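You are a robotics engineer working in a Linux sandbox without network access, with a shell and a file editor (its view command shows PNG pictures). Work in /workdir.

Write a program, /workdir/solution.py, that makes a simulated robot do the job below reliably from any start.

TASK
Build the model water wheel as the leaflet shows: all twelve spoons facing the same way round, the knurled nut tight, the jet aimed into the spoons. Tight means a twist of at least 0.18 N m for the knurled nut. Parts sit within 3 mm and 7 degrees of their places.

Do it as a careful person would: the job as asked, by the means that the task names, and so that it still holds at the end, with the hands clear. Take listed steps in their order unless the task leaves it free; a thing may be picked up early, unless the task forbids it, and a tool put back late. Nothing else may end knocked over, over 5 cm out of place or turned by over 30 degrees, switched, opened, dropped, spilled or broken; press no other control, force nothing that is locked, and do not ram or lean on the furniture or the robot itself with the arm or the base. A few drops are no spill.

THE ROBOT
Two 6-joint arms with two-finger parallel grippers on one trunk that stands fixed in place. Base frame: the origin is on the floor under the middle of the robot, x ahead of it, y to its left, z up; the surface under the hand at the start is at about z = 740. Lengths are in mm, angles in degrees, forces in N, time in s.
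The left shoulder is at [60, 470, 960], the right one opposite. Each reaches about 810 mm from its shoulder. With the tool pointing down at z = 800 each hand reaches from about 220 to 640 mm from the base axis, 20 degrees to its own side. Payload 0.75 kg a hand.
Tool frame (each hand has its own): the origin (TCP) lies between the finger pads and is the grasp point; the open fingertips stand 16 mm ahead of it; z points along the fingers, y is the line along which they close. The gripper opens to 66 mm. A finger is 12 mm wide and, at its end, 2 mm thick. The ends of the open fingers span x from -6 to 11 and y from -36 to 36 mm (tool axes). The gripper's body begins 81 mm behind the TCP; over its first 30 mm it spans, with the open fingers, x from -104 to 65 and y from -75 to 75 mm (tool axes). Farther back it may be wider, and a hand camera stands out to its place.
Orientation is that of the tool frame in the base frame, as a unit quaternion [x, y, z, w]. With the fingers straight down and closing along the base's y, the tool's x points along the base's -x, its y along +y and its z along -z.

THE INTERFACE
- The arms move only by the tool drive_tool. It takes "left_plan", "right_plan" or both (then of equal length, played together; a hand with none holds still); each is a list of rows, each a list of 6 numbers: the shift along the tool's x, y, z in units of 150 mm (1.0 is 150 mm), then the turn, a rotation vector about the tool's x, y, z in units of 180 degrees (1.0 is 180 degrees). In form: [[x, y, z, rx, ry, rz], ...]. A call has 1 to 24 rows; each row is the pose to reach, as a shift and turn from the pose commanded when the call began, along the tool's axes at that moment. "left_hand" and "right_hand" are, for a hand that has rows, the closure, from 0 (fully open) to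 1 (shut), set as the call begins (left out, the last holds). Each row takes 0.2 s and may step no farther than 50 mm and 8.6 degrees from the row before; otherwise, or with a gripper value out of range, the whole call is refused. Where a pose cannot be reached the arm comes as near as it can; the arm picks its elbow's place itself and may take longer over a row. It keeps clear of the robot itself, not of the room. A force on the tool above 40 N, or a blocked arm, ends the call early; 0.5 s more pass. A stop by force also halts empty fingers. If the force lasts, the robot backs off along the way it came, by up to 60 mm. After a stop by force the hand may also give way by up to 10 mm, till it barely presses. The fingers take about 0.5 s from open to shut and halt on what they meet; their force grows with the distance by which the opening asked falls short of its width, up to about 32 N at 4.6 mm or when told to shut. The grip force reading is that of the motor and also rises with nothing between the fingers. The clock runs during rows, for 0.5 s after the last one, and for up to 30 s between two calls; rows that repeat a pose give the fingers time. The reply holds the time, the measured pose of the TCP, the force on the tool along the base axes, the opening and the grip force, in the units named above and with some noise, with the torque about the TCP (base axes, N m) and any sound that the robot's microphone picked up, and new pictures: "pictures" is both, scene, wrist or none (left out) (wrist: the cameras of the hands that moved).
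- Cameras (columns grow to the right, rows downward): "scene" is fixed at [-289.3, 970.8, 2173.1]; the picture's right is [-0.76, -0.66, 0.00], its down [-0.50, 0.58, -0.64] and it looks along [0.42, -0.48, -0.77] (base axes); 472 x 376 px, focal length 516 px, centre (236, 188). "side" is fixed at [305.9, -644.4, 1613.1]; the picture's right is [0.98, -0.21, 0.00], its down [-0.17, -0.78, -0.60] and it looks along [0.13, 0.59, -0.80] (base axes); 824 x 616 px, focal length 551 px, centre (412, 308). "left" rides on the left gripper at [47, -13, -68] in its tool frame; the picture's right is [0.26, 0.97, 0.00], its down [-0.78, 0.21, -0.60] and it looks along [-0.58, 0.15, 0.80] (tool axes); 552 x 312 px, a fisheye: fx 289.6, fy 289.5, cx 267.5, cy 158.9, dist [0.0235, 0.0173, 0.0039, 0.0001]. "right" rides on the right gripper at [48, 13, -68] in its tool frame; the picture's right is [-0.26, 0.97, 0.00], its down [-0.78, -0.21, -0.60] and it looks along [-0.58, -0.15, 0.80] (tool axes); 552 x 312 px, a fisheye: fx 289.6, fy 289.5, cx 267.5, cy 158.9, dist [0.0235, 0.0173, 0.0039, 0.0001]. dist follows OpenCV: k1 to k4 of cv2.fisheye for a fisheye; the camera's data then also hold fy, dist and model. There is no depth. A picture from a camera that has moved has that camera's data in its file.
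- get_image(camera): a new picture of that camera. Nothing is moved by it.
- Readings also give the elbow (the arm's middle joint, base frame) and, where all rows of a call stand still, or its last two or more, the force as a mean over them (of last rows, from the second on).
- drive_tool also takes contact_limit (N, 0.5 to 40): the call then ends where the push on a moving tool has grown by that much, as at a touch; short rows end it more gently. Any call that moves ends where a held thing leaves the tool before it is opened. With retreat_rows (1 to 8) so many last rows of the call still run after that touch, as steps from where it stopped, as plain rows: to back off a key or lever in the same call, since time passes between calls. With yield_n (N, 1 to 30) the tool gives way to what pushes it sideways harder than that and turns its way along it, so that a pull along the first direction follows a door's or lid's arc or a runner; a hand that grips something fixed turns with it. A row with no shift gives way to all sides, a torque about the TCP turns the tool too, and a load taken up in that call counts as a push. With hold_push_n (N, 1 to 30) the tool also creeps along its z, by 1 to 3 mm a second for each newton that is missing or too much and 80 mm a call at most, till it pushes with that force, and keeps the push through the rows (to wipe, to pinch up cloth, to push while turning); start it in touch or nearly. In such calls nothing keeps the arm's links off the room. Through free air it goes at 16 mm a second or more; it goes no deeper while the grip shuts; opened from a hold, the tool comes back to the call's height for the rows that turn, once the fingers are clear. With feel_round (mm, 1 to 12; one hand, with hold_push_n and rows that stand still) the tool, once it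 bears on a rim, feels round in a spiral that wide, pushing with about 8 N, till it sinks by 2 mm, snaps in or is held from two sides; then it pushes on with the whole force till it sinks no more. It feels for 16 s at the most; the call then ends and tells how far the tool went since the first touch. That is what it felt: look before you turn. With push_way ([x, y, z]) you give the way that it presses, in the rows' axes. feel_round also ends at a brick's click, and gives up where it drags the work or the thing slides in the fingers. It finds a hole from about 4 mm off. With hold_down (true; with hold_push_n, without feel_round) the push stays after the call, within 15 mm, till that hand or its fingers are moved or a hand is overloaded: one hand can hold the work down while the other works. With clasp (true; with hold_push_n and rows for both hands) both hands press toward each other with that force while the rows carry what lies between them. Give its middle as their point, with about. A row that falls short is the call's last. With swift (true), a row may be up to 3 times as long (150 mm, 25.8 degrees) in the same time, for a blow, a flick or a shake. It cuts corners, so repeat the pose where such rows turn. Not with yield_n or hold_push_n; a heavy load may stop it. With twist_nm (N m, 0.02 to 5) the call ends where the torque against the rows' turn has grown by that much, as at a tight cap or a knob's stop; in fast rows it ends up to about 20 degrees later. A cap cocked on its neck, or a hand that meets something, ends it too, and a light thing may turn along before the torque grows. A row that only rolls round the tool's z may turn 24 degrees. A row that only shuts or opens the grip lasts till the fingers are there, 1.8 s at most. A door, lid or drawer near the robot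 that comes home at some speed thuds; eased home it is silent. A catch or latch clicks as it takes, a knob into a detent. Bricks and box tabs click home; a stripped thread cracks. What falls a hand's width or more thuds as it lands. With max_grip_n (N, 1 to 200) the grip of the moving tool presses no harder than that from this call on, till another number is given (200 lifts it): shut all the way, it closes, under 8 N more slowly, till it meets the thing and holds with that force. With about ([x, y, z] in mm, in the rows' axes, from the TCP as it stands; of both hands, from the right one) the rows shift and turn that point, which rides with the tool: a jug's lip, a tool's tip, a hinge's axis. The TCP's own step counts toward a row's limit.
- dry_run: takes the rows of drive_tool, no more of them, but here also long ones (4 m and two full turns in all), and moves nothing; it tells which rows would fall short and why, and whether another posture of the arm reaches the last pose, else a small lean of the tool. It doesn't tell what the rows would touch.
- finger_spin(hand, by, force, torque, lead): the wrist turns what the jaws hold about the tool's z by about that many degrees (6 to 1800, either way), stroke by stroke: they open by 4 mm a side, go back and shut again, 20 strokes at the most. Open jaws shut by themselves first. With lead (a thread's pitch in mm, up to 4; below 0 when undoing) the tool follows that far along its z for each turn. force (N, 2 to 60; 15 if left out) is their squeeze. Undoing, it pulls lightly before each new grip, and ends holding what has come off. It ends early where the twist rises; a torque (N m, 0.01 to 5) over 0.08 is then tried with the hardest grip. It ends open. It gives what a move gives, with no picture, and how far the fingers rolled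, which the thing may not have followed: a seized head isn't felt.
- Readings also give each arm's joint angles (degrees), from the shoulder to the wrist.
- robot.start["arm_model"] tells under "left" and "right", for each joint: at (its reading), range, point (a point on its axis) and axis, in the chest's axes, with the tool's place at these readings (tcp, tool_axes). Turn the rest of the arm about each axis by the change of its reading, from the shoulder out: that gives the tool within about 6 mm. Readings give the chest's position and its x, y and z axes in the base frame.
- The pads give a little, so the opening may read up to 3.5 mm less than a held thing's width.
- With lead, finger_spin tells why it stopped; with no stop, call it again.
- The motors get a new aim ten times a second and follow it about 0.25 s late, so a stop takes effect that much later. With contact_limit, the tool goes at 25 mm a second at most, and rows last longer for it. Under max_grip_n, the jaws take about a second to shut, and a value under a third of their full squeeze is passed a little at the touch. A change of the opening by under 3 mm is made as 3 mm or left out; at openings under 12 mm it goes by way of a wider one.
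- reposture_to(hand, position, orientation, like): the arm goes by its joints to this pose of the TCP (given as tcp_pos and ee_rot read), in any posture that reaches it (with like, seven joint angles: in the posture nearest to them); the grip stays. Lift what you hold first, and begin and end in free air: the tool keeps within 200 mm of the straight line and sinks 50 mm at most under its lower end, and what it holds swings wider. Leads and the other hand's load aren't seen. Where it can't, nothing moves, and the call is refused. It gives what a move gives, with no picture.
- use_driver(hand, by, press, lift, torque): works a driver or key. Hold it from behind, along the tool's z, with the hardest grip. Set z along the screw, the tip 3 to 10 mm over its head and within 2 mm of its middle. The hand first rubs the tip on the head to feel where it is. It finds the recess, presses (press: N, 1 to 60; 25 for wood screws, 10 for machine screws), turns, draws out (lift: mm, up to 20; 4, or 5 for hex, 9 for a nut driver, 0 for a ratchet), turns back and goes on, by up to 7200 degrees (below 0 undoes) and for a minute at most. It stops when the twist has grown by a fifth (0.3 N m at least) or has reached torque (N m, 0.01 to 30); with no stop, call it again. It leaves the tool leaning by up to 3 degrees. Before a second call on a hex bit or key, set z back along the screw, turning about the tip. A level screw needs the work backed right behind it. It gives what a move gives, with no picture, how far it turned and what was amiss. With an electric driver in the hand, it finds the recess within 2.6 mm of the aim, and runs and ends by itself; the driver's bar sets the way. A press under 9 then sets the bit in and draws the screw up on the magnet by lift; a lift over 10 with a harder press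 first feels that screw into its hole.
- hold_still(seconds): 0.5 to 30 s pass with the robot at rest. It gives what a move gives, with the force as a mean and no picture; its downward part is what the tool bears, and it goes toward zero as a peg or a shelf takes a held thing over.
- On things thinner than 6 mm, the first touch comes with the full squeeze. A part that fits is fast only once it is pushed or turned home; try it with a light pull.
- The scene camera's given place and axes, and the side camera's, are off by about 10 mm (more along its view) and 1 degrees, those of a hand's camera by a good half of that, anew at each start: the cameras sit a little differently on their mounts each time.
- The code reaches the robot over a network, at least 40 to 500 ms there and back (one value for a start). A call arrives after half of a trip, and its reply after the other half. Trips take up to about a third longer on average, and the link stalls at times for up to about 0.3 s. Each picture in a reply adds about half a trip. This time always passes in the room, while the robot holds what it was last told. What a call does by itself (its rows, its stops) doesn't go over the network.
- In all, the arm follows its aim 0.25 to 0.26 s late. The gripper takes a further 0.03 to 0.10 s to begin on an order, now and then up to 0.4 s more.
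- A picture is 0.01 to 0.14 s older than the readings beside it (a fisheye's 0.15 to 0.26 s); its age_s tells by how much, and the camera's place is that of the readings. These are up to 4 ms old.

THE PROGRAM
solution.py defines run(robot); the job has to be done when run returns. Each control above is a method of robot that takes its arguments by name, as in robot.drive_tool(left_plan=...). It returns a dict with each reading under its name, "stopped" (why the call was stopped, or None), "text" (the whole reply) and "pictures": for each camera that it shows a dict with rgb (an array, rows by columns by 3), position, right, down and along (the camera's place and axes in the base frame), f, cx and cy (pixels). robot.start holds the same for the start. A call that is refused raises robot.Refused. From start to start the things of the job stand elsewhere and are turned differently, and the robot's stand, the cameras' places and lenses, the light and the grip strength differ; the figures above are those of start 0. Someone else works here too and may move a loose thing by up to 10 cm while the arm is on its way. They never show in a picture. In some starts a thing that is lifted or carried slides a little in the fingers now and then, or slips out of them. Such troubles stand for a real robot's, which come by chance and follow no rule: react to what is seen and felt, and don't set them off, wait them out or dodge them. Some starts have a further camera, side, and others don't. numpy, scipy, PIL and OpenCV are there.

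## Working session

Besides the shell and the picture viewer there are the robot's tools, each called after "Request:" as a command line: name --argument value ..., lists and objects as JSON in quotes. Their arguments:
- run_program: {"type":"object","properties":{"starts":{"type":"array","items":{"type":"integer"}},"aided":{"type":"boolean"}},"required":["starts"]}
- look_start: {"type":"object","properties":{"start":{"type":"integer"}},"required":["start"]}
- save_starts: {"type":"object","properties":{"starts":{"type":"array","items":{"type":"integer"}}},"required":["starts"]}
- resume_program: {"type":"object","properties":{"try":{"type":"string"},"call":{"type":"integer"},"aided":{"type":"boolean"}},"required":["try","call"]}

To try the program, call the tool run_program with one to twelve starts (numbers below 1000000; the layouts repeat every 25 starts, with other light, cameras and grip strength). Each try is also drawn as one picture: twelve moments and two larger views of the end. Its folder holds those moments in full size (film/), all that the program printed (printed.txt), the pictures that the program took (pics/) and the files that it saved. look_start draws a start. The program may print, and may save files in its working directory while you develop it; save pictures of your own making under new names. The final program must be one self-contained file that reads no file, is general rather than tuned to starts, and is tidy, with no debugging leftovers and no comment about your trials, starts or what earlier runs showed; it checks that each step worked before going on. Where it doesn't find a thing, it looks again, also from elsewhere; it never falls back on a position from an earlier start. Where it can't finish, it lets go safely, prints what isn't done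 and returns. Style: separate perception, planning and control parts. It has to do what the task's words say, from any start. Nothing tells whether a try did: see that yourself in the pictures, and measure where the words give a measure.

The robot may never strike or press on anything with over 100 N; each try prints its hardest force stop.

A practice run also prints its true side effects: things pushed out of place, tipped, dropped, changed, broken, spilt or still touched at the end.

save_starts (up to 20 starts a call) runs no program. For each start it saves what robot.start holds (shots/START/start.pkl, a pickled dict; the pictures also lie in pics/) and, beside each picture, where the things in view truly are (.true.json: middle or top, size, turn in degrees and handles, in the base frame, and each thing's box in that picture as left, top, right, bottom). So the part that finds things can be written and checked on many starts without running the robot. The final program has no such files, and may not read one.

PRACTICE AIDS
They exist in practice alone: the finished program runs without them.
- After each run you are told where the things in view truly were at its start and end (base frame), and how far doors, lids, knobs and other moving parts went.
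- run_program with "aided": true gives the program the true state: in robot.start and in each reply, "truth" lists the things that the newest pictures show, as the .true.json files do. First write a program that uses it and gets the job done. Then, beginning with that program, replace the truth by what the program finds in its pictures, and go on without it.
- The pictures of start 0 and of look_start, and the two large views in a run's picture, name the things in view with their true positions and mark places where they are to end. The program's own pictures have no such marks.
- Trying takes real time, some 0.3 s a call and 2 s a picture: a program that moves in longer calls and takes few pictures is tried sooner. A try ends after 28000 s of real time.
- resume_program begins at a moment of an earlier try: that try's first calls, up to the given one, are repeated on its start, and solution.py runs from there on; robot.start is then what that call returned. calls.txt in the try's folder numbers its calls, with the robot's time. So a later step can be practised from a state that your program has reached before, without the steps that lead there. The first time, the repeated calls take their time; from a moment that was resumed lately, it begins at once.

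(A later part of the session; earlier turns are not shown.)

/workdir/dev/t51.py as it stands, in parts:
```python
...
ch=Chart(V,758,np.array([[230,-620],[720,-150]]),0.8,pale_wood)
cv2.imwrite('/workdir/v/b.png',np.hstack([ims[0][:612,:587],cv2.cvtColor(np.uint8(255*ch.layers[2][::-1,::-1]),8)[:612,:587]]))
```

```bash
cd /workdir; cp solution.py solution_040.py; rm -rf src_040; cp -r src src_040; grep -n -i -E "truth|pickle|open\(|imwrite|debug|start[0-9]" solution.py | head; python3 -m pyflakes solution.py 2>&1 | head
```

```text
python3.13: No module named pyflakes
```

Request:
run_program --starts '[150,155,136,137,138,139,140,141,142,143,144,145]'

```text
start 150: the program ran to its end; ended at 2742 s after 951 calls; force stops 0; side effects: none; picture: runs/040_start150/film.png
truly, at the start (base frame, mm): wheel stand middle [515.0, 10.0, 793.0], turned -90.0 degrees; brass spoon middle [385.0, 480.0, 746.0], turned 57.0 degrees; brass spoon middle [360.0, 387.0, 753.0], turned -176.0 degrees; brass spoon middle [640.0, 447.0, 753.0], turned -52.0 degrees; brass spoon middle [473.0, 161.0, 745.0], turned -5.0 degrees; brass spoon middle [314.0, 449.0, 746.0], turned 99.0 degrees; brass spoon middle [471.0, 332.0, 756.0], turned -85.0 degrees; brass spoon middle [581.0, 443.0, 753.0], turned -76.0 degrees; brass spoon middle [552.0, 370.0, 764.0], turned 0.0 degrees; brass spoon middle [552.0, 330.0, 764.0], turned 0.0 degrees; brass spoon middle [499.0, 422.0, 755.0], turned -91.0 degrees; brass spoon middle [552.0, 250.0, 764.0], turned 0.0 degrees; brass spoon middle [324.0, 285.0, 746.0], turned 127.0 degrees; thrust washer middle [407.0, -337.0, 754.0], turned -170.0 degrees; wooden hub middle [565.0, -225.0, 784.0], turned -90.0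 degrees; cover plate middle [412.0, -207.0, 758.0], turned -90.0 degrees
truly, at the end (base frame, mm): wheel stand middle [517.0, 10.0, 793.0], turned -90.0 degrees; brass spoon middle [575.0, -34.0, 796.0], turned -38.0 degrees; brass spoon middle [450.0, -18.0, 796.0], turned -157.0 degrees; brass spoon middle [584.0, 38.0, 796.0], turned 23.0 degrees; brass spoon middle [445.0, 20.0, 796.0], turned 172.0 degrees; brass spoon middle [459.0, 55.0, 796.0], turned 142.0 degrees; brass spoon middle [527.0, 83.0, 796.0], turned 82.0 degrees; brass spoon middle [489.0, 78.0, 796.0], turned 112.0 degrees; brass spoon middle [473.0, -48.0, 796.0], turned -128.0 degrees; brass spoon middle [508.0, -62.0, 796.0], turned -97.0 degrees; brass spoon middle [589.0, 1.0, 796.0], turned -8.0 degrees; brass spoon middle [545.0, -57.0, 796.0], turned -68.0 degrees; brass spoon middle [561.0, 68.0, 796.0], turned 52.0 degrees; thrust washer middle [517.0, 10.0, 778.0], turned 79.0 degrees; wooden hub middle [517.0, 10.0, 816.0], turned 52.0 degrees; cover plate middle [516.0, 11.0, 812.0], turned -23.0 degrees
fit spoon 3: the left arm was stopped: stopped in row 5 (left hand): the held thing left the tool; the commanded pose is now the measured one
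fit spoon 12: the left arm was stopped: stopped in row 8 (left hand): the held thing left the tool; the commanded pose is now the measured one
fit the nozzle: the right arm was stopped: stopped in row 15 (right hand): the held thing left the tool; the commanded pose is now the measured one
The water wheel is built.

start 155: the program ran to its end; ended at 2649 s after 890 calls; force stops 0; side effects: none; picture: runs/040_start155/film.png
truly, at the start (base frame, mm): wheel stand middle [465.0, -40.0, 793.0], turned -90.0 degrees; brass spoon middle [292.0, 379.0, 753.0], turned -98.0 degrees; brass spoon middle [353.0, 305.0, 764.0], turned 9.0 degrees; brass spoon middle [359.0, 266.0, 764.0], turned 9.0 degrees; brass spoon middle [282.0, 261.0, 750.0], turned -73.0 degrees; brass spoon middle [371.0, 187.0, 764.0], turned 9.0 degrees; brass spoon middle [385.0, 115.0, 752.0], turned -150.0 degrees; brass spoon middle [363.0, 388.0, 753.0], turned -49.0 degrees; brass spoon middle [424.0, 175.0, 756.0], turned 90.0 degrees; brass spoon middle [518.0, 203.0, 756.0], turned -67.0 degrees; brass spoon middle [545.0, 405.0, 753.0], turned -59.0 degrees; brass spoon middle [431.0, 398.0, 751.0], turned 39.0 degrees; brass spoon middle [285.0, 111.0, 746.0], turned 112.0 degrees; thrust washer middle [402.0, -491.0, 744.0], turned -174.0 degrees; wooden hub middle [520.0, -295.0, 784.0], turned -90.0 degrees; cover plate middle [367.0, -278.0, 758.0], turned -90.0 degrees
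truly, at the end (base frame, mm): wheel stand middle [465.0, -40.0, 793.0], turned -90.0 degrees; brass spoon middle [521.0, -85.0, 796.0], turned -39.0 degrees; brass spoon middle [491.0, -107.0, 796.0], turned -69.0 degrees; brass spoon middle [420.0, -97.0, 796.0], turned -128.0 degrees; brass spoon middle [392.0, -29.0, 796.0], turned 171.0 degrees; brass spoon middle [397.0, -67.0, 796.0], turned -158.0 degrees; brass spoon middle [407.0, 5.0, 796.0], turned 142.0 degrees; brass spoon middle [455.0, -112.0, 796.0], turned -98.0 degrees; brass spoon middle [536.0, -50.0, 796.0], turned -9.0 degrees; brass spoon middle [437.0, 28.0, 796.0], turned 112.0 degrees; brass spoon middle [532.0, -13.0, 796.0], turned 22.0 degrees; brass spoon middle [474.0, 33.0, 796.0], turned 83.0 degrees; brass spoon middle [510.0, 17.0, 796.0], turned 51.0 degrees; thrust washer middle [465.0, -40.0, 778.0], turned -79.0 degrees; wooden hub middle [464.0, -40.0, 816.0], turned 22.0 degrees; cover plate middle [465.0, -39.0, 812.0], turned 9.0 degrees
fit spoon 10: the spoon lies otherwise than it seemed
fit spoon 12: the left hand did not get hold
fit spoon 12: the spoon is not where it was
The water wheel is built.

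start 136: the program ran to its end; ended at 2097 s after 751 calls; force stops 0; side effects: none; picture: runs/040_start136/film.png
truly, at the start (base frame, mm): wheel stand middle [525.0, 3.0, 793.0], turned -90.0 degrees; brass spoon middle [422.0, 410.0, 764.0], turned 0.0 degrees; brass spoon middle [422.0, 370.0, 764.0], turned 0.0 degrees; brass spoon middle [420.0, 330.0, 764.0], turned -2.0 degrees; brass spoon middle [313.0, 304.0, 746.0], turned 110.0 degrees; brass spoon middle [421.0, 192.0, 756.0], turned 47.0 degrees; brass spoon middle [343.0, 197.0, 746.0], turned -97.0 degrees; brass spoon middle [564.0, 458.0, 746.0], turned -167.0 degrees; brass spoon middle [451.0, 456.0, 745.0], turned -175.0 degrees; brass spoon middle [549.0, 365.0, 764.0], turned -65.0 degrees; brass spoon middle [552.0, 290.0, 764.0], turned 0.0 degrees; brass spoon middle [552.0, 250.0, 764.0], turned 0.0 degrees; brass spoon middle [470.0, 312.0, 756.0], turned 91.0 degrees; thrust washer middle [461.0, -439.0, 744.0], turned 107.0 degrees; wooden hub middle [566.0, -229.0, 784.0], turned -90.0 degrees; cover plate middle [413.0, -211.0, 758.0], turned -90.0 degrees
truly, at the end (base frame, mm): wheel stand middle [526.0, 3.0, 793.0], turned -90.0 degrees; brass spoon middle [589.0, -34.0, 796.0], turned -31.0 degrees; brass spoon middle [599.0, 3.0, 796.0], turned -1.0 degrees; brass spoon middle [562.0, -60.0, 796.0], turned -62.0 degrees; brass spoon middle [463.0, 40.0, 796.0], turned 148.0 degrees; brass spoon middle [453.0, 4.0, 796.0], turned 179.0 degrees; brass spoon middle [527.0, -70.0, 796.0], turned -88.0 degrees; brass spoon middle [489.0, -60.0, 796.0], turned -121.0 degrees; brass spoon middle [463.0, -33.0, 796.0], turned -151.0 degrees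; brass spoon middle [526.0, 76.0, 796.0], turned 89.0 degrees; brass spoon middle [590.0, 39.0, 796.0], turned 29.0 degrees; brass spoon middle [563.0, 66.0, 796.0], turned 59.0 degrees; brass spoon middle [490.0, 66.0, 796.0], turned 119.0 degrees; thrust washer middle [526.0, 2.0, 778.0], turned -175.0 degrees; wooden hub middle [526.0, 3.0, 816.0], turned 120.0 degrees; cover plate middle [526.0, 4.0, 812.0], turned -1.0 degrees
The water wheel is built.

start 137: the program ran to its end; ended at 2128 s after 767 calls; force stops 0; side effects: none; picture: runs/040_start137/film.png
truly, at the start (base frame, mm): wheel stand middle [420.0, 5.0, 793.0], turned -82.0 degrees; brass spoon middle [322.0, 410.0, 764.0], turned 0.0 degrees; brass spoon middle [322.0, 370.0, 764.0], turned 0.0 degrees; brass spoon middle [322.0, 330.0, 764.0], turned 0.0 degrees; brass spoon middle [322.0, 290.0, 764.0], turned 0.0 degrees; brass spoon middle [305.0, 193.0, 757.0], turned -4.0 degrees; brass spoon middle [322.0, 210.0, 764.0], turned 0.0 degrees; brass spoon middle [329.0, 444.0, 751.0], turned 155.0 degrees; brass spoon middle [452.0, 370.0, 764.0], turned 0.0 degrees; brass spoon middle [413.0, 441.0, 753.0], turned -133.0 degrees; brass spoon middle [540.0, 475.0, 746.0], turned -122.0 degrees; brass spoon middle [452.0, 250.0, 764.0], turned 0.0 degrees; brass spoon middle [411.0, 302.0, 758.0], turned -163.0 degrees; thrust washer middle [290.0, -328.0, 754.0], turned -90.0 degrees; wooden hub middle [470.0, -245.0, 784.0], turned -90.0 degrees; cover plate middle [317.0, -228.0, 758.0], turned -90.0 degrees
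truly, at the end (base frame, mm): wheel stand middle [420.0, 5.0, 793.0], turned -82.0 degrees; brass spoon middle [491.0, 19.0, 796.0], turned 12.0 degrees; brass spoon middle [489.0, -18.0, 796.0], turned -18.0 degrees; brass spoon middle [443.0, 74.0, 796.0], turned 71.0 degrees; brass spoon middle [468.0, -50.0, 796.0], turned -48.0 degrees; brass spoon middle [404.0, 76.0, 796.0], turned 104.0 degrees; brass spoon middle [474.0, 53.0, 796.0], turned 42.0 degrees; brass spoon middle [366.0, -44.0, 796.0], turned -138.0 degrees; brass spoon middle [435.0, -67.0, 796.0], turned -79.0 degrees; brass spoon middle [351.0, 28.0, 796.0], turned 161.0 degrees; brass spoon middle [372.0, 59.0, 796.0], turned 132.0 degrees; brass spoon middle [397.0, -64.0, 796.0], turned -109.0 degrees; brass spoon middle [349.0, -10.0, 796.0], turned -168.0 degrees; thrust washer middle [421.0, 4.0, 778.0], turned 15.0 degrees; wooden hub middle [420.0, 5.0, 816.0], turned 101.0 degrees; cover plate middle [421.0, 5.0, 812.0], turned 160.0 degrees
fit spoon 7: the left arm was stopped: stopped in row 8 (left hand): the held thing left the tool; the commanded pose is now the measured one
The water wheel is built.

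start 138: the program ran to its end; ended at 2274 s after 842 calls; force stops 0; side effects: none; picture: runs/040_start138/film.png
truly, at the start (base frame, mm): wheel stand middle [508.0, 14.0, 793.0], turned -95.0 degrees; brass spoon middle [345.0, 301.0, 748.0], turned -91.0 degrees; brass spoon middle [406.0, 444.0, 751.0], turned 141.0 degrees; brass spoon middle [389.0, 380.0, 764.0], turned 29.0 degrees; brass spoon middle [422.0, 290.0, 764.0], turned 0.0 degrees; brass spoon middle [422.0, 250.0, 764.0], turned 0.0 degrees; brass spoon middle [422.0, 210.0, 764.0], turned 0.0 degrees; brass spoon middle [489.0, 442.0, 753.0], turned -70.0 degrees; brass spoon middle [552.0, 370.0, 764.0], turned 0.0 degrees; brass spoon middle [552.0, 330.0, 764.0], turned 0.0 degrees; brass spoon middle [552.0, 290.0, 764.0], turned 0.0 degrees; brass spoon middle [600.0, 433.0, 753.0], turned 95.0 degrees; brass spoon middle [552.0, 210.0, 764.0], turned 0.0 degrees; thrust washer middle [358.0, -339.0, 754.0], turned 142.0 degrees; wooden hub middle [563.0, -252.0, 784.0], turned -90.0 degrees; cover plate middle [410.0, -235.0, 758.0], turned -90.0 degrees
truly, at the end (base frame, mm): wheel stand middle [508.0, 14.0, 793.0], turned -95.0 degrees; brass spoon middle [445.0, 51.0, 796.0], turned 149.0 degrees; brass spoon middle [435.0, 14.0, 796.0], turned 180.0 degrees; brass spoon middle [472.0, -49.0, 796.0], turned -121.0 degrees; brass spoon middle [572.0, -21.0, 796.0], turned -30.0 degrees; brass spoon middle [510.0, -58.0, 796.0], turned -88.0 degrees; brass spoon middle [545.0, -48.0, 796.0], turned -60.0 degrees; brass spoon middle [571.0, 51.0, 796.0], turned 30.0 degrees; brass spoon middle [581.0, 15.0, 796.0], turned 0.0 degrees; brass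 spoon middle [544.0, 78.0, 796.0], turned 60.0 degrees; brass spoon middle [508.0, 87.0, 796.0], turned 90.0 degrees; brass spoon middle [445.0, -22.0, 796.0], turned -150.0 degrees; brass spoon middle [471.0, 77.0, 796.0], turned 120.0 degrees; thrust washer middle [509.0, 14.0, 778.0], turned -166.0 degrees; wooden hub middle [508.0, 15.0, 816.0], turned 30.0 degrees; cover plate middle [508.0, 15.0, 812.0], turned 0.0 degrees
fit spoon 12: the hands cannot get at the spoon
The water wheel is built.

start 139: the program ran to its end; ended at 2342 s after 810 calls; force stops 0; side effects: none; picture: runs/040_start139/film.png
truly, at the start (base frame, mm): wheel stand middle [468.0, -23.0, 793.0], turned -89.0 degrees; brass spoon middle [576.0, 393.0, 752.0], turned 123.0 degrees; brass spoon middle [317.0, 393.0, 752.0], turned 162.0 degrees; brass spoon middle [292.0, 310.0, 746.0], turned 92.0 degrees; brass spoon middle [296.0, 123.0, 756.0], turned -110.0 degrees; brass spoon middle [372.0, 200.0, 764.0], turned 0.0 degrees; brass spoon middle [372.0, 160.0, 764.0], turned 0.0 degrees; brass spoon middle [436.0, 340.0, 756.0], turned -62.0 degrees; brass spoon middle [476.0, 424.0, 745.0], turned -54.0 degrees; brass spoon middle [501.0, 280.0, 764.0], turned 0.0 degrees; brass spoon middle [391.0, 311.0, 756.0], turned -87.0 degrees; brass spoon middle [418.0, 222.0, 756.0], turned 96.0 degrees; brass spoon middle [501.0, 160.0, 764.0], turned 0.0 degrees; thrust washer middle [296.0, -458.0, 752.0], turned -173.0 degrees; wooden hub middle [508.0, -278.0, 784.0], turned -88.0 degrees; cover plate middle [355.0, -266.0, 758.0], turned -88.0 degrees
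truly, at the end (base frame, mm): wheel stand middle [468.0, -23.0, 793.0], turned -89.0 degrees; brass spoon middle [519.0, -74.0, 796.0], turned -45.0 degrees; brass spoon middle [519.0, 29.0, 796.0], turned 45.0 degrees; brass spoon middle [397.0, -42.0, 796.0], turned -165.0 degrees; brass spoon middle [449.0, -93.0, 796.0], turned -105.0 degrees; brass spoon middle [397.0, -4.0, 796.0], turned 165.0 degrees; brass spoon middle [416.0, -74.0, 796.0], turned -135.0 degrees; brass spoon middle [538.0, -4.0, 796.0], turned 15.0 degrees; brass spoon middle [485.0, 48.0, 796.0], turned 77.0 degrees; brass spoon middle [416.0, 29.0, 796.0], turned 135.0 degrees; brass spoon middle [448.0, 47.0, 796.0], turned 105.0 degrees; brass spoon middle [538.0, -42.0, 796.0], turned -15.0 degrees; brass spoon middle [486.0, -93.0, 796.0], turned -75.0 degrees; thrust washer middle [468.0, -22.0, 778.0], turned 142.0 degrees; wooden hub middle [467.0, -23.0, 816.0], turned -15.0 degrees; cover plate middle [468.0, -23.0, 812.0], turned 74.0 degrees
fit the washer: the washer is not where it was
fit spoon 11: the spoon is not where it was
The water wheel is built.

start 140: the program ran to its end; ended at 2637 s after 869 calls; force stops 0; side effects: none; picture: runs/040_start140/film.png
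truly, at the start (base frame, mm): wheel stand middle [473.0, -45.0, 793.0], turned -91.0 degrees; brass spoon middle [372.0, 360.0, 764.0], turned 0.0 degrees; brass spoon middle [372.0, 320.0, 764.0], turned 0.0 degrees; brass spoon middle [453.0, 407.0, 745.0], turned -173.0 degrees; brass spoon middle [302.0, 217.0, 754.0], turned -101.0 degrees; brass spoon middle [372.0, 200.0, 764.0], turned 0.0 degrees; brass spoon middle [372.0, 160.0, 764.0], turned 0.0 degrees; brass spoon middle [425.0, 266.0, 756.0], turned -60.0 degrees; brass spoon middle [508.0, 288.0, 759.0], turned 156.0 degrees; brass spoon middle [531.0, 423.0, 745.0], turned 39.0 degrees; brass spoon middle [502.0, 240.0, 764.0], turned 0.0 degrees; brass spoon middle [502.0, 200.0, 764.0], turned 0.0 degrees; brass spoon middle [418.0, 109.0, 746.0], turned -164.0 degrees; thrust washer middle [517.0, -494.0, 744.0], turned 176.0 degrees; wooden hub middle [520.0, -295.0, 784.0], turned -90.0 degrees; cover plate middle [367.0, -278.0, 758.0], turned -90.0 degrees
truly, at the end (base frame, mm): wheel stand middle [473.0, -45.0, 793.0], turned -91.0 degrees; brass spoon middle [503.0, -111.0, 796.0], turned -66.0 degrees; brass spoon middle [466.0, -117.0, 796.0], turned -96.0 degrees; brass spoon middle [442.0, 22.0, 796.0], turned 114.0 degrees; brass spoon middle [413.0, -3.0, 796.0], turned 144.0 degrees; brass spoon middle [407.0, -75.0, 796.0], turned -156.0 degrees; brass spoon middle [430.0, -104.0, 796.0], turned -125.0 degrees; brass spoon middle [539.0, -14.0, 796.0], turned 24.0 degrees; brass spoon middle [480.0, 28.0, 796.0], turned 84.0 degrees; brass spoon middle [400.0, -38.0, 796.0], turned 174.0 degrees; brass spoon middle [545.0, -52.0, 796.0], turned -6.0 degrees; brass spoon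 middle [532.0, -87.0, 796.0], turned -35.0 degrees; brass spoon middle [514.0, 15.0, 796.0], turned 55.0 degrees; thrust washer middle [473.0, -44.0, 778.0], turned -87.0 degrees; wooden hub middle [472.0, -44.0, 816.0], turned 24.0 degrees; cover plate middle [473.0, -45.0, 812.0], turned 40.0 degrees
fit spoon 8: the right arm was stopped: stopped in row 1 (left hand): the held thing left the tool; the commanded pose is now the measured one
fit spoon 12: the spoon is not where it was
fit spoon 12: the spoon is not where it was
The water wheel is built.

start 141: the program ran to its end; ended at 2489 s after 903 calls; force stops 0; side effects: none; picture: runs/040_start141/film.png
truly, at the start (base frame, mm): wheel stand middle [473.0, -74.0, 793.0], turned -179.0 degrees; brass spoon middle [324.0, 433.0, 746.0], turned -95.0 degrees; brass spoon middle [391.0, 429.0, 746.0], turned 49.0 degrees; brass spoon middle [415.0, 250.0, 756.0], turned 88.0 degrees; brass spoon middle [340.0, 212.0, 761.0], turned -168.0 degrees; brass spoon middle [412.0, 113.0, 746.0], turned -169.0 degrees; brass spoon middle [294.0, 409.0, 746.0], turned -98.0 degrees; brass spoon middle [512.0, 394.0, 757.0], turned 111.0 degrees; brass spoon middle [545.0, 383.0, 753.0], turned 91.0 degrees; brass spoon middle [502.0, 280.0, 764.0], turned 0.0 degrees; brass spoon middle [502.0, 240.0, 764.0], turned 0.0 degrees; brass spoon middle [502.0, 200.0, 764.0], turned 0.0 degrees; brass spoon middle [316.0, 136.0, 753.0], turned -88.0 degrees; thrust washer middle [374.0, -408.0, 754.0], turned 0.0 degrees; wooden hub middle [518.0, -304.0, 784.0], turned -91.0 degrees; cover plate middle [365.0, -285.0, 758.0], turned -91.0 degrees
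truly, at the end (base frame, mm): wheel stand middle [429.0, -56.0, 793.0], turned -177.0 degrees; brass spoon middle [424.0, -129.0, 796.0], turned -94.0 degrees; brass spoon middle [501.0, -61.0, 796.0], turned -4.0 degrees; brass spoon middle [388.0, -116.0, 796.0], turned -124.0 degrees; brass spoon middle [469.0, 5.0, 796.0], turned 56.0 degrees; brass spoon middle [433.0, 17.0, 796.0], turned 88.0 degrees; brass spoon middle [489.0, -97.0, 796.0], turned -34.0 degrees; brass spoon middle [396.0, 9.0, 796.0], turned 116.0 degrees; brass spoon middle [461.0, -121.0, 796.0], turned -64.0 degrees; brass spoon middle [356.0, -51.0, 796.0], turned 176.0 degrees; brass spoon middle [368.0, -15.0, 796.0], turned 146.0 degrees; brass spoon middle [363.0, -87.0, 796.0], turned -155.0 degrees; brass spoon middle [494.0, -24.0, 796.0], turned 25.0 degrees; thrust washer middle [429.0, -56.0, 778.0], turned 85.0 degrees; wooden hub middle [429.0, -56.0, 816.0], turned -5.0 degrees; cover plate middle [428.0, -56.0, 812.0], turned 145.0 degrees
fit the nozzle: the right arm was stopped: stopped in row 5 (right hand): the held thing left the tool; the commanded pose is now the measured one
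fit the nozzle: the right arm was stopped: stopped in row 11 (right hand): the held thing left the tool; the commanded pose is now the measured one
The water wheel is built.

start 142: the program ran to its end; ended at 2701 s after 908 calls; force stops 0; side effects: none; picture: runs/040_start142/film.png
truly, at the start (base frame, mm): wheel stand middle [465.0, 10.0, 793.0], turned -90.0 degrees; brass spoon middle [289.0, 438.0, 745.0], turned -86.0 degrees; brass spoon middle [315.0, 361.0, 756.0], turned 96.0 degrees; brass spoon middle [376.0, 420.0, 758.0], turned 142.0 degrees; brass spoon middle [382.0, 330.0, 759.0], turned 49.0 degrees; brass spoon middle [372.0, 250.0, 764.0], turned 0.0 degrees; brass spoon middle [299.0, 188.0, 749.0], turned -80.0 degrees; brass spoon middle [465.0, 453.0, 746.0], turned 2.0 degrees; brass spoon middle [597.0, 438.0, 753.0], turned -19.0 degrees; brass spoon middle [502.0, 330.0, 764.0], turned 0.0 degrees; brass spoon middle [502.0, 290.0, 764.0], turned 0.0 degrees; brass spoon middle [403.0, 213.0, 761.0], turned 167.0 degrees; brass spoon middle [502.0, 210.0, 764.0], turned 0.0 degrees; thrust washer middle [322.0, -374.0, 754.0], turned -144.0 degrees; wooden hub middle [509.0, -231.0, 784.0], turned -92.0 degrees; cover plate middle [357.0, -209.0, 758.0], turned -92.0 degrees
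truly, at the end (base frame, mm): wheel stand middle [465.0, 10.0, 793.0], turned -90.0 degrees; brass spoon middle [529.0, 44.0, 796.0], turned 28.0 degrees; brass spoon middle [527.0, -28.0, 796.0], turned -32.0 degrees; brass spoon middle [392.0, 12.0, 796.0], turned 177.0 degrees; brass spoon middle [503.0, 72.0, 796.0], turned 58.0 degrees; brass spoon middle [404.0, 49.0, 796.0], turned 147.0 degrees; brass spoon middle [467.0, 83.0, 796.0], turned 88.0 degrees; brass spoon middle [463.0, -63.0, 796.0], turned -92.0 degrees; brass spoon middle [538.0, 7.0, 796.0], turned -2.0 degrees; brass spoon middle [431.0, 74.0, 796.0], turned 117.0 degrees; brass spoon middle [401.0, -24.0, 796.0], turned -153.0 degrees; brass spoon middle [500.0, -54.0, 796.0], turned -62.0 degrees; brass spoon middle [426.0, -52.0, 796.0], turned -123.0 degrees; thrust washer middle [465.0, 10.0, 778.0], turned -29.0 degrees; wooden hub middle [465.0, 10.0, 816.0], turned -2.0 degrees; cover plate middle [465.0, 10.0, 812.0], turned -4.0 degrees
fit spoon 4: the left arm was stopped: stopped in row 7 (left hand): the held thing left the tool; the commanded pose is now the measured one
fit spoon 6: the left arm was stopped: stopped in row 11 (left hand): the held thing left the tool; the commanded pose is now the measured one
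The water wheel is built.

start 143: the program ran to its end; ended at 2373 s after 857 calls; force stops 0; side effects: none; picture: runs/040_start143/film.png
truly, at the start (base frame, mm): wheel stand middle [515.0, -6.0, 793.0], turned -89.0 degrees; brass spoon middle [340.0, 307.0, 745.0], turned -90.0 degrees; brass spoon middle [422.0, 370.0, 764.0], turned 0.0 degrees; brass spoon middle [405.0, 487.0, 746.0], turned 47.0 degrees; brass spoon middle [422.0, 290.0, 764.0], turned 0.0 degrees; brass spoon middle [422.0, 250.0, 764.0], turned 0.0 degrees; brass spoon middle [422.0, 210.0, 764.0], turned 0.0 degrees; brass spoon middle [587.0, 408.0, 756.0], turned 163.0 degrees; brass spoon middle [341.0, 453.0, 746.0], turned -95.0 degrees; brass spoon middle [498.0, 338.0, 756.0], turned -88.0 degrees; brass spoon middle [489.0, 439.0, 753.0], turned 113.0 degrees; brass spoon middle [552.0, 250.0, 764.0], turned 0.0 degrees; brass spoon middle [552.0, 210.0, 764.0], turned 0.0 degrees; thrust washer middle [367.0, -388.0, 754.0], turned -16.0 degrees; wooden hub middle [570.0, -245.0, 784.0], turned -90.0 degrees; cover plate middle [417.0, -228.0, 758.0], turned -90.0 degrees
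truly, at the end (base frame, mm): wheel stand middle [452.0, 14.0, 793.0], turned -89.0 degrees; brass spoon middle [380.0, 7.0, 796.0], turned -175.0 degrees; brass spoon middle [394.0, -29.0, 796.0], turned -145.0 degrees; brass spoon middle [482.0, 81.0, 796.0], turned 67.0 degrees; brass spoon middle [423.0, -52.0, 796.0], turned -114.0 degrees; brass spoon middle [386.0, 44.0, 796.0], turned 156.0 degrees; brass spoon middle [409.0, 73.0, 796.0], turned 126.0 degrees; brass spoon middle [496.0, -44.0, 796.0], turned -54.0 degrees; brass spoon middle [525.0, 21.0, 796.0], turned 5.0 degrees; brass spoon middle [519.0, -15.0, 796.0], turned -24.0 degrees; brass spoon middle [512.0, 57.0, 796.0], turned 36.0 degrees; brass spoon middle [462.0, -58.0, 796.0], turned -82.0 degrees; brass spoon middle [444.0, 86.0, 796.0], turned 97.0 degrees; thrust washer middle [453.0, 14.0, 778.0], turned 144.0 degrees; wooden hub middle [453.0, 14.0, 816.0], turned 6.0 degrees; cover plate middle [452.0, 15.0, 812.0], turned -161.0 degrees
fit spoon 6: the left arm was stopped: stopped in row 7 (left hand): the held thing left the tool; the commanded pose is now the measured one
fit spoon 7: the left arm was stopped: stopped in row 10 (left hand): the held thing left the tool; the commanded pose is now the measured one
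fit the cover: the right arm was stopped: stopped in row 11 (right hand): the held thing left the tool; the commanded pose is now the measured one
fit the cover: the cover is not in the hand
The water wheel is built.

start 144: the program ran to its end; ended at 2873 s after 1013 calls; force stops 0; side effects: none; picture: runs/040_start144/film.png
truly, at the start (base frame, mm): wheel stand middle [506.0, -36.0, 793.0], turned -81.0 degrees; brass spoon middle [558.0, 440.0, 746.0], turned -6.0 degrees; brass spoon middle [422.0, 320.0, 764.0], turned 0.0 degrees; brass spoon middle [480.0, 273.0, 756.0], turned -24.0 degrees; brass spoon middle [347.0, 200.0, 750.0], turned -90.0 degrees; brass spoon middle [466.0, 422.0, 746.0], turned 42.0 degrees; brass spoon middle [388.0, 400.0, 752.0], turned -170.0 degrees; brass spoon middle [472.0, 206.0, 756.0], turned -143.0 degrees; brass spoon middle [552.0, 320.0, 764.0], turned 0.0 degrees; brass spoon middle [617.0, 394.0, 752.0], turned 85.0 degrees; brass spoon middle [343.0, 304.0, 746.0], turned 95.0 degrees; brass spoon middle [552.0, 200.0, 764.0], turned 0.0 degrees; brass spoon middle [552.0, 160.0, 764.0], turned 0.0 degrees; thrust washer middle [341.0, -490.0, 744.0], turned -3.0 degrees; wooden hub middle [570.0, -295.0, 784.0], turned -90.0 degrees; cover plate middle [417.0, -278.0, 758.0], turned -90.0 degrees
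truly, at the end (base frame, mm): wheel stand middle [506.0, -34.0, 793.0], turned -81.0 degrees; brass spoon middle [484.0, 35.0, 796.0], turned 107.0 degrees; brass spoon middle [489.0, -105.0, 796.0], turned -103.0 degrees; brass spoon middle [576.0, -51.0, 796.0], turned -14.0 degrees; brass spoon middle [528.0, -103.0, 796.0], turned -71.0 degrees; brass spoon middle [555.0, 19.0, 796.0], turned 47.0 degrees; brass spoon middle [575.0, -13.0, 796.0], turned 17.0 degrees; brass spoon middle [434.0, -18.0, 796.0], turned 167.0 degrees; brass spoon middle [559.0, -84.0, 796.0], turned -44.0 degrees; brass spoon middle [452.0, 15.0, 796.0], turned 137.0 degrees; brass spoon middle [456.0, -88.0, 796.0], turned -132.0 degrees; brass spoon middle [521.0, 37.0, 796.0], turned 78.0 degrees; brass spoon middle [436.0, -56.0, 796.0], turned -163.0 degrees; thrust washer middle [505.0, -34.0, 778.0], turned -175.0 degrees; wooden hub middle [505.0, -34.0, 816.0], turned 77.0 degrees; cover plate middle [506.0, -34.0, 812.0], turned -13.0 degrees
fit spoon 1: the spoon does not go into its place
fit spoon 10: the spoon is not where it was
fit spoon 12: the spoon is not in its place
fit spoon 12: the spoon has slid in the hand
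The water wheel is built.

start 145: the program ran to its end; ended at 2619 s after 845 calls; force stops 0; side effects: none; picture: runs/040_start145/film.png
truly, at the start (base frame, mm): wheel stand middle [460.0, 0.0, 793.0], turned -93.0 degrees; brass spoon middle [346.0, 471.0, 746.0], turned -144.0 degrees; brass spoon middle [406.0, 475.0, 746.0], turned 48.0 degrees; brass spoon middle [391.0, 388.0, 756.0], turned 70.0 degrees; brass spoon middle [394.0, 301.0, 761.0], turned 173.0 degrees; brass spoon middle [372.0, 250.0, 764.0], turned 0.0 degrees; brass spoon middle [285.0, 263.0, 745.0], turned -94.0 degrees; brass spoon middle [403.0, 187.0, 753.0], turned -91.0 degrees; brass spoon middle [299.0, 358.0, 752.0], turned -121.0 degrees; brass spoon middle [502.0, 330.0, 764.0], turned 0.0 degrees; brass spoon middle [502.0, 290.0, 764.0], turned 0.0 degrees; brass spoon middle [481.0, 457.0, 751.0], turned 92.0 degrees; brass spoon middle [502.0, 210.0, 764.0], turned 0.0 degrees; thrust washer middle [381.0, -353.0, 754.0], turned 2.0 degrees; wooden hub middle [518.0, -240.0, 784.0], turned -90.0 degrees; cover plate middle [365.0, -223.0, 758.0], turned -90.0 degrees
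truly, at the end (base frame, mm): wheel stand middle [431.0, -10.0, 793.0], turned -93.0 degrees; brass spoon middle [363.0, -35.0, 796.0], turned -160.0 degrees; brass spoon middle [375.0, 37.0, 796.0], turned 139.0 degrees; brass spoon middle [477.0, 48.0, 796.0], turned 51.0 degrees; brass spoon middle [405.0, 59.0, 796.0], turned 109.0 degrees; brass spoon middle [386.0, -67.0, 796.0], turned -128.0 degrees; brass spoon middle [359.0, 2.0, 796.0], turned 171.0 degrees; brass spoon middle [441.0, 63.0, 796.0], turned 84.0 degrees; brass spoon middle [458.0, -77.0, 796.0], turned -67.0 degrees; brass spoon middle [421.0, -82.0, 796.0], turned -97.0 degrees; brass spoon middle [489.0, -54.0, 796.0], turned -37.0 degrees; brass spoon middle [503.0, -19.0, 796.0], turned -8.0 degrees; brass spoon middle [499.0, 18.0, 796.0], turned 21.0 degrees; thrust washer middle [431.0, -9.0, 778.0], turned -31.0 degrees; wooden hub middle [431.0, -9.0, 816.0], turned 51.0 degrees; cover plate middle [431.0, -10.0, 812.0], turned -20.0 degrees
fit spoon 1: the spoon does not go into its place
fit spoon 1: the hub is not where it was
The water wheel is built.
```

```bash
cd /workdir; cmp solution.py solution_040.py && echo same; cat dev/fin.py; ls runs/040_start143 | head -20; cat runs/040_start143/printed.txt | head -30; ls runs/040_start143/film; head -60 runs/040_start143/calls.txt | cut -c1-200
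```

```text
same
"""fin.py run starts: the last hand-camera picture that shows the wheel, and the end's scene picture, per start -> v/a.png"""
import sys,glob,cv2,numpy as np
run=sys.argv[1]; tiles=[]
for s in sys.argv[2].split(','):
    d=f'/workdir/runs/{run}_start{s}'
    fs=sorted([f for f in glob.glob(d+'/pics/*.png') if 'left' in f or 'right' in f],key=lambda f:int(f.split('/')[-1].split('_')[0]))
    im=cv2.imread(fs[-1]); im=np.uint8(255*(im/255.)**0.8); cv2.putText(im,s,(5,20),0,0.7,(0,255,255),2); tiles.append(im)
while len(tiles)%3: tiles.append(0*tiles[0])
cv2.imwrite('/workdir/v/a.png',np.vstack([np.hstack(tiles[i:i+3]) for i in range(0,len(tiles),3)]))
calls.txt
film
film.png
pics
printed.txt
solution.py
fit spoon 6: the left arm was stopped: stopped in row 7 (left hand): the held thing left the tool; the commanded pose is now the measured one
fit spoon 7: the left arm was stopped: stopped in row 10 (left hand): the held thing left the tool; the commanded pose is now the measured one
fit the cover: the right arm was stopped: stopped in row 11 (right hand): the held thing left the tool; the commanded pose is now the measured one
fit the cover: the cover is not in the hand
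The water wheel is built.
00_0s.png
01_52s.png
02_108s.png
03_212s.png
04_338s.png
05_530s.png
06_859s.png
07_1065s.png
08_1319s.png
09_1625s.png
10_2006s.png
11_2373s.png
1 0.8 s reposture_to
2 5.7 s drive_tool
3 6.6 s reposture_to
4 10.0 s drive_tool
5 13.5 s drive_tool
6 16.2 s drive_tool
7 18.9 s drive_tool
8 22.1 s drive_tool
9 25.4 s drive_tool
10 28.4 s drive_tool
11 31.9 s drive_tool
12 36.2 s drive_tool
13 39.2 s drive_tool
14 42.2 s drive_tool
15 44.9 s drive_tool
16 49.2 s drive_tool
17 51.9 s drive_tool
18 55.0 s drive_tool
19 58.3 s drive_tool
20 61.9 s drive_tool
21 66.7 s drive_tool
22 71.3 s drive_tool
23 75.3 s drive_tool
24 79.6 s drive_tool
25 82.5 s drive_tool
26 85.2 s drive_tool
27 87.7 s drive_tool
28 90.9 s drive_tool
29 94.2 s drive_tool
30 97.2 s drive_tool
31 100.7 s drive_tool
32 105.0 s drive_tool
33 108.0 s drive_tool
34 110.9 s drive_tool
35 113.6 s drive_tool
36 118.0 s drive_tool
37 120.5 s drive_tool
38 123.6 s drive_tool
39 127.0 s drive_tool
40 130.5 s drive_tool
41 135.4 s drive_tool
42 140.1 s drive_tool
43 144.0 s drive_tool
44 178.5 s drive_tool
45 181.9 s drive_tool
46 185.1 s drive_tool
47 188.2 s drive_tool
48 191.9 s drive_tool
49 195.1 s drive_tool
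50 200.2 s drive_tool
51 201.9 s drive_tool
52 206.7 s drive_tool
53 209.4 s drive_tool
54 211.6 s drive_tool
55 212.9 s drive_tool
56 215.5 s drive_tool
57 219.8 s drive_tool
58 223.6 s drive_tool
59 226.1 s drive_tool
60 228.7 s drive_tool
```

View /workdir/runs/040_start143/film.png

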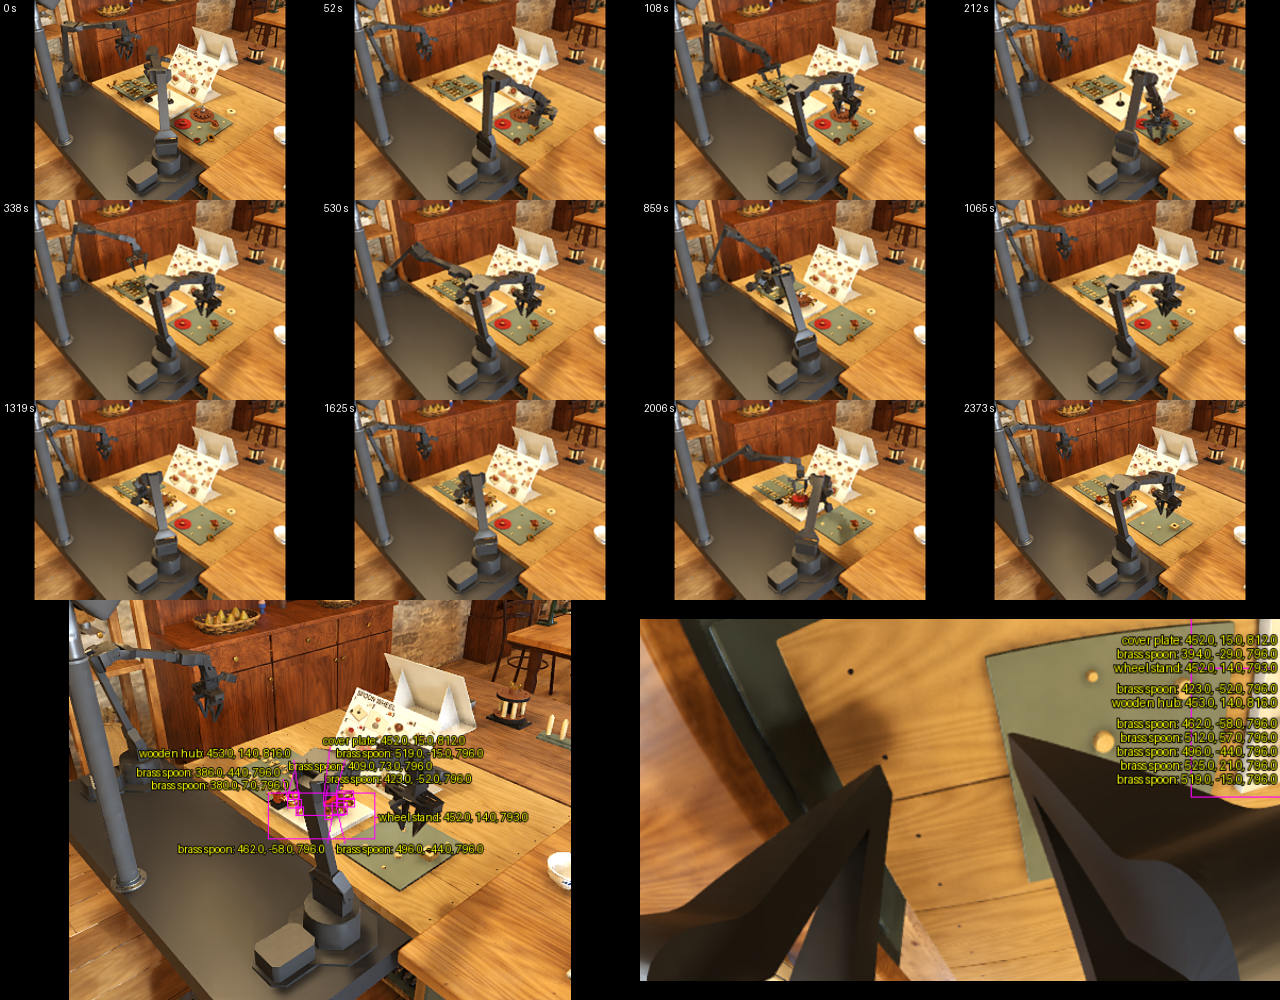

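```bash
cd /workdir; python3 dev/fin.py 040 150,155,136,137,138,139,140,141,142,143,144,145; python3 - <<'E'
import cv2,glob,numpy as np
fs=sorted(glob.glob('/workdir/runs/040_start143/film/*.png'))
im=cv2.imread(fs[0]); print(im.shape)
h,w=im.shape[:2]
t=[]
for f in fs:
    im=cv2.imread(f)[int(.3*h):int(.75*h),int(.28*w):int(.82*w)]
    im=cv2.resize(im,(480,320),interpolation=cv2.INTER_CUBIC); cv2.putText(im,f.split('/')[-1],(5,20),0,0.6,(0,255,255),2); t.append(im)
cv2.imwrite('/workdir/v/b.png',np.vstack([np.hstack(t[i:i+3]) for i in range(0,12,3)]))
E
ls runs/040_start143/pics | grep png | tr '\n' ' ' | cut -c1-2500; sed -n 2625,2765p solution.py
```

```text
(400, 640, 3)
000_left.png 000_right.png 000_scene.png 000_side.png 006_right.png 008_right.png 009_right.png 011_right.png 012_right.png 014_right.png 015_right.png 017_right.png 018_right.png 020_right.png 021_right.png 023_right.png 024_right.png 026_right.png 027_right.png 029_right.png 032_right.png 033_right.png 036_left.png 038_left.png 039_left.png 041_left.png 042_left.png 044_left.png 045_left.png 047_left.png 048_left.png 050_left.png 051_left.png 052_left.png 054_left.png 055_left.png 056_left.png 058_left.png 061_left.png 062_left.png 067_right.png 068_right.png 071_right.png 072_right.png 075_right.png 080_right.png 082_right.png 084_right.png 099_right.png 101_right.png 102_right.png 103_right.png 105_right.png 107_right.png 112_right.png 113_right.png 114_right.png 128_right.png 134_left.png 135_left.png 136_left.png 137_left.png 141_left.png 145_left.png 146_left.png 148_left.png 154_left.png 156_left.png 159_left.png 161_left.png 165_left.png 166_left.png 168_left.png 175_left.png 177_left.png 179_left.png 181_left.png 187_left.png 190_left.png 191_left.png 197_left.png 199_left.png 201_left.png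 203_left.png 208_left.png 210_left.png 212_left.png 218_left.png 220_left.png 221_left.png 234_left.png 235_left.png 237_left.png 238_left.png 242_left.png 249_left.png 250_left.png 251_left.png 257_left.png 259_left.png 260_left.png 264_left.png 268_left.png 271_left.png 273_left.png 274_left.png 275_left.png 276_left.png 279_left.png 285_left.png 287_left.png 290_right.png 292_right.png 301_right.png 302_right.png 303_right.png 309_right.png 314_left.png 315_left.png 317_left.png 323_left.png 326_left.png 327_left.png 328_left.png 330_left.png 331_left.png 333_left.png 338_left.png 341_left.png 344_right.png 347_right.png 355_right.png 358_right.png 359_right.png 366_right.png 371_left.png 372_left.png 387_right.png 388_right.png 392_left.png 393_left.png 396_left.png 401_left.png 403_left.png 406_right.png 408_right.png 416_right.png 417_right.png 418_right.png 424_right.png 429_left.png 430_left.png 432_left.png 436_left.png 438_left.png 440_right.png 442_right.png 452_right.png 455_right.png 456_right.png 464_right.png 469_left.png 470_left.png 485_right.png 486_right.png 490_left.png 491_left.png 495_left.png 502_left.png 505_left.png 507_right.png 509_right.png 518_right.png 519_right.png 520_right.png 526_right.png 531_left.png 532_left.png 534_left.png 540_left.png 542_left.png 544_right.png 546_right.png 556_right.png 558_right.png 559_right.png 565_r
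        self.check_base(hub, self.inspect(arm, hub.centre, 2))
        frame = shift(hub.place) @ shift(-before[:3, 3]) @ before
        tools = [frame @ rz(turn) @ stroke.grip.pose for turn in headings]
        arm.set_gap(stroke.grip.gap)
        self.move(arm, backed(tools[0]))
        self.reach(arm, tools[0])
        self.shut(arm, stroke.grip, GENTLE_SQUEEZE)
        arm.go_along(tools[1:], free=False)
        self.scene.move(hub, hub.pose @ rz(headings[-1] - headings[0]))
        self.release(arm, stroke.grip.gap)

    def draw(self, arm, board, move):
        """Slides a mat or the bare stand, with what lies on it."""
        grip = self.planner.handle(arm.side, board)
        if grip is None:
            raise Trouble(f'the {arm.side} hand cannot get at the {board.shape.name}')
        self.planner.tried.append(board.pose @ grip.pose)
        arm.set_gap(grip.gap)
        self.move(arm, backed(board.pose @ grip.pose))
        self.reach(arm, board.pose @ grip.pose)
        self.shut(arm, grip)
        start = aim = arm.pose
        for _ in range(4):
            rest = (move - (arm.pose - start)[:3, 3]) * [1, 1, 0]
            if np.linalg.norm(rest) > 3:
                aim = shift(0.9 * rest) @ aim
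                arm.go_straight(aim, pace=2, free=False)
        arm.go_straight(arm.pose, free=False)
        for thing in [board, *self.scene.lying_on(board)]:
            thing.pose = shift((arm.pose - start)[:3, 3] * [1, 1, 0]) @ thing.pose
        self.release(arm, grip.gap)


# ----------------------------------------------------------------------------------------------------------------
# The job
# ----------------------------------------------------------------------------------------------------------------

ATTEMPTS, MAT_ATTEMPTS = 14, 3
SURVEYS = ((250, 0), (215, 30), (235, -30), (195, 0))
TIGHT_TWIST, MOST_TURNS = 0.2, 7
RECKONING_ERRORS = (ArithmeticError, LookupError, ValueError, cv2.error)


class Job:
    """The steps of the leaflet. Each is checked, and tried again if it did not work."""

    def __init__(self, robot):
        self.crew = Crew(robot)
        self.arms, self.scene, self.planner = self.crew.arms, self.crew.scene, self.crew.planner
        self.missing, self.twists, self.surveys, self.mat_draws = {}, [], 0, 0

    def steps(self):
        def fitting(shape):
            return f'fit the {shape.name}', partial(self.fit, shape, 1)

        spoons = [(f'fit spoon {count}', partial(self.fit, SPOON, count)) for count in range(1, SLOTS + 1)]
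        return [('find the parts', self.find_parts), ('set the stand within reach', self.set_stand), fitting(WASHER),
                fitting(HUB), *spoons, ('check the spoons', self.check_spoons), fitting(COVER), fitting(NUT),
                ('tighten the nut', self.tighten), fitting(PULLEY), fitting(NOZZLE),
                ('take the hands away', self.clear_hands)]

    def persist(self, name, step):
        """Returns whether the step was done in the end."""
        trouble = None
        for attempt in range(ATTEMPTS):
            try:
                if trouble:
                    self.recover(trouble, afresh=attempt % 5 == 0)
                step()
                return True
            except (Trouble, *RECKONING_ERRORS) as error:
                print(f'{name}: {error}')
                trouble = error
        return False

    def recover(self, trouble, afresh):
        """Frees the hands, and brings the scene up to date after some trouble. Afresh, a load is put down."""
        for arm in self.arms.values():
            if arm.load is not None and arm.gap < EMPTY_GAP:
                self.missing[arm.load.shape] = np.r_[arm.held()[0].centre[:2], TABLE + 20]
                arm.load = arm.grip = None
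        for arm in self.arms.values():
            self.crew.withdraw(arm)
        if isinstance(trouble, Astray):
            if trouble.thing.base is None and trouble.thing.shape is not STAND:
                self.missing[trouble.thing.shape] = trouble.thing.centre
                self.scene.things[:] = self.scene.without(trouble.thing)
            else:
                self.find_stand()
        for arm in self.arms.values():
            if arm.load is not None and (afresh or arm.load.merit < POOR_MERIT):
                self.crew.put_down(arm)

    def free_arm(self, point):
        """The empty hand that is nearest to a point, with the other out of its way."""
        arm = min((arm for arm in self.arms.values() if arm.load is None),
                  key=lambda arm: np.linalg.norm(point - SHOULDERS[arm.side]))
        self.crew.park(arm.mate)
        return arm

    def survey(self):
        """Views of the whole table; each time from other places."""
        for arm in self.arms.values():
            if arm.gap < FULL_GAP - 3:
                arm.set_gap(FULL_GAP)
        height, aside = SURVEYS[self.surveys % len(SURVEYS)]
        self.surveys += 1
        return [view for side in (RIGHT, LEFT) for view in self.crew.survey(self.arms[side], height, aside)]

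    def find_parts(self):
        views = self.survey()
        self.scene.furnish(*read_surveys(views))
        for shape in LOOKS:
            self.scene.things += find(views, shape, self.scene, SLOTS if shape is SPOON else 1)

    def set_stand(self):
        """Draws the stand a little nearer, if the hands could hardly get at its socket where it is."""
        stand = self.scene.stand
        if self.planner.stand_shift(stand) is not None:
            arm = self.free_arm(stand.place)
            self.look_at_base(arm, WASHER)
            move = self.planner.stand_shift(stand)
            if move is not None:
                self.crew.draw(arm, stand, move)
                self.look_at_base(arm, WASHER)

    def find_stand(self):
        stand = self.scene.stand
        point = stand.place + 60 * UP
        views = self.crew.inspect(self.free_arm(point), point, 4, 240)
        self.scene.move(stand, find_landmark(views, STAND, stand.place[:2] + [[-260], [260]]).pose)
        self.scene.homes[stand] = stand.place.copy()

    def search(self, shape, views, bounds=None):
        """Adds a part of a shape to the scene, if the views show one on the table or on the stand."""
        for raised in (0, 25, 50):
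            found = find(views, shape, self.scene, 1, bounds, raised)
            self.scene.things += found
            if found:
                return True
        return False
```

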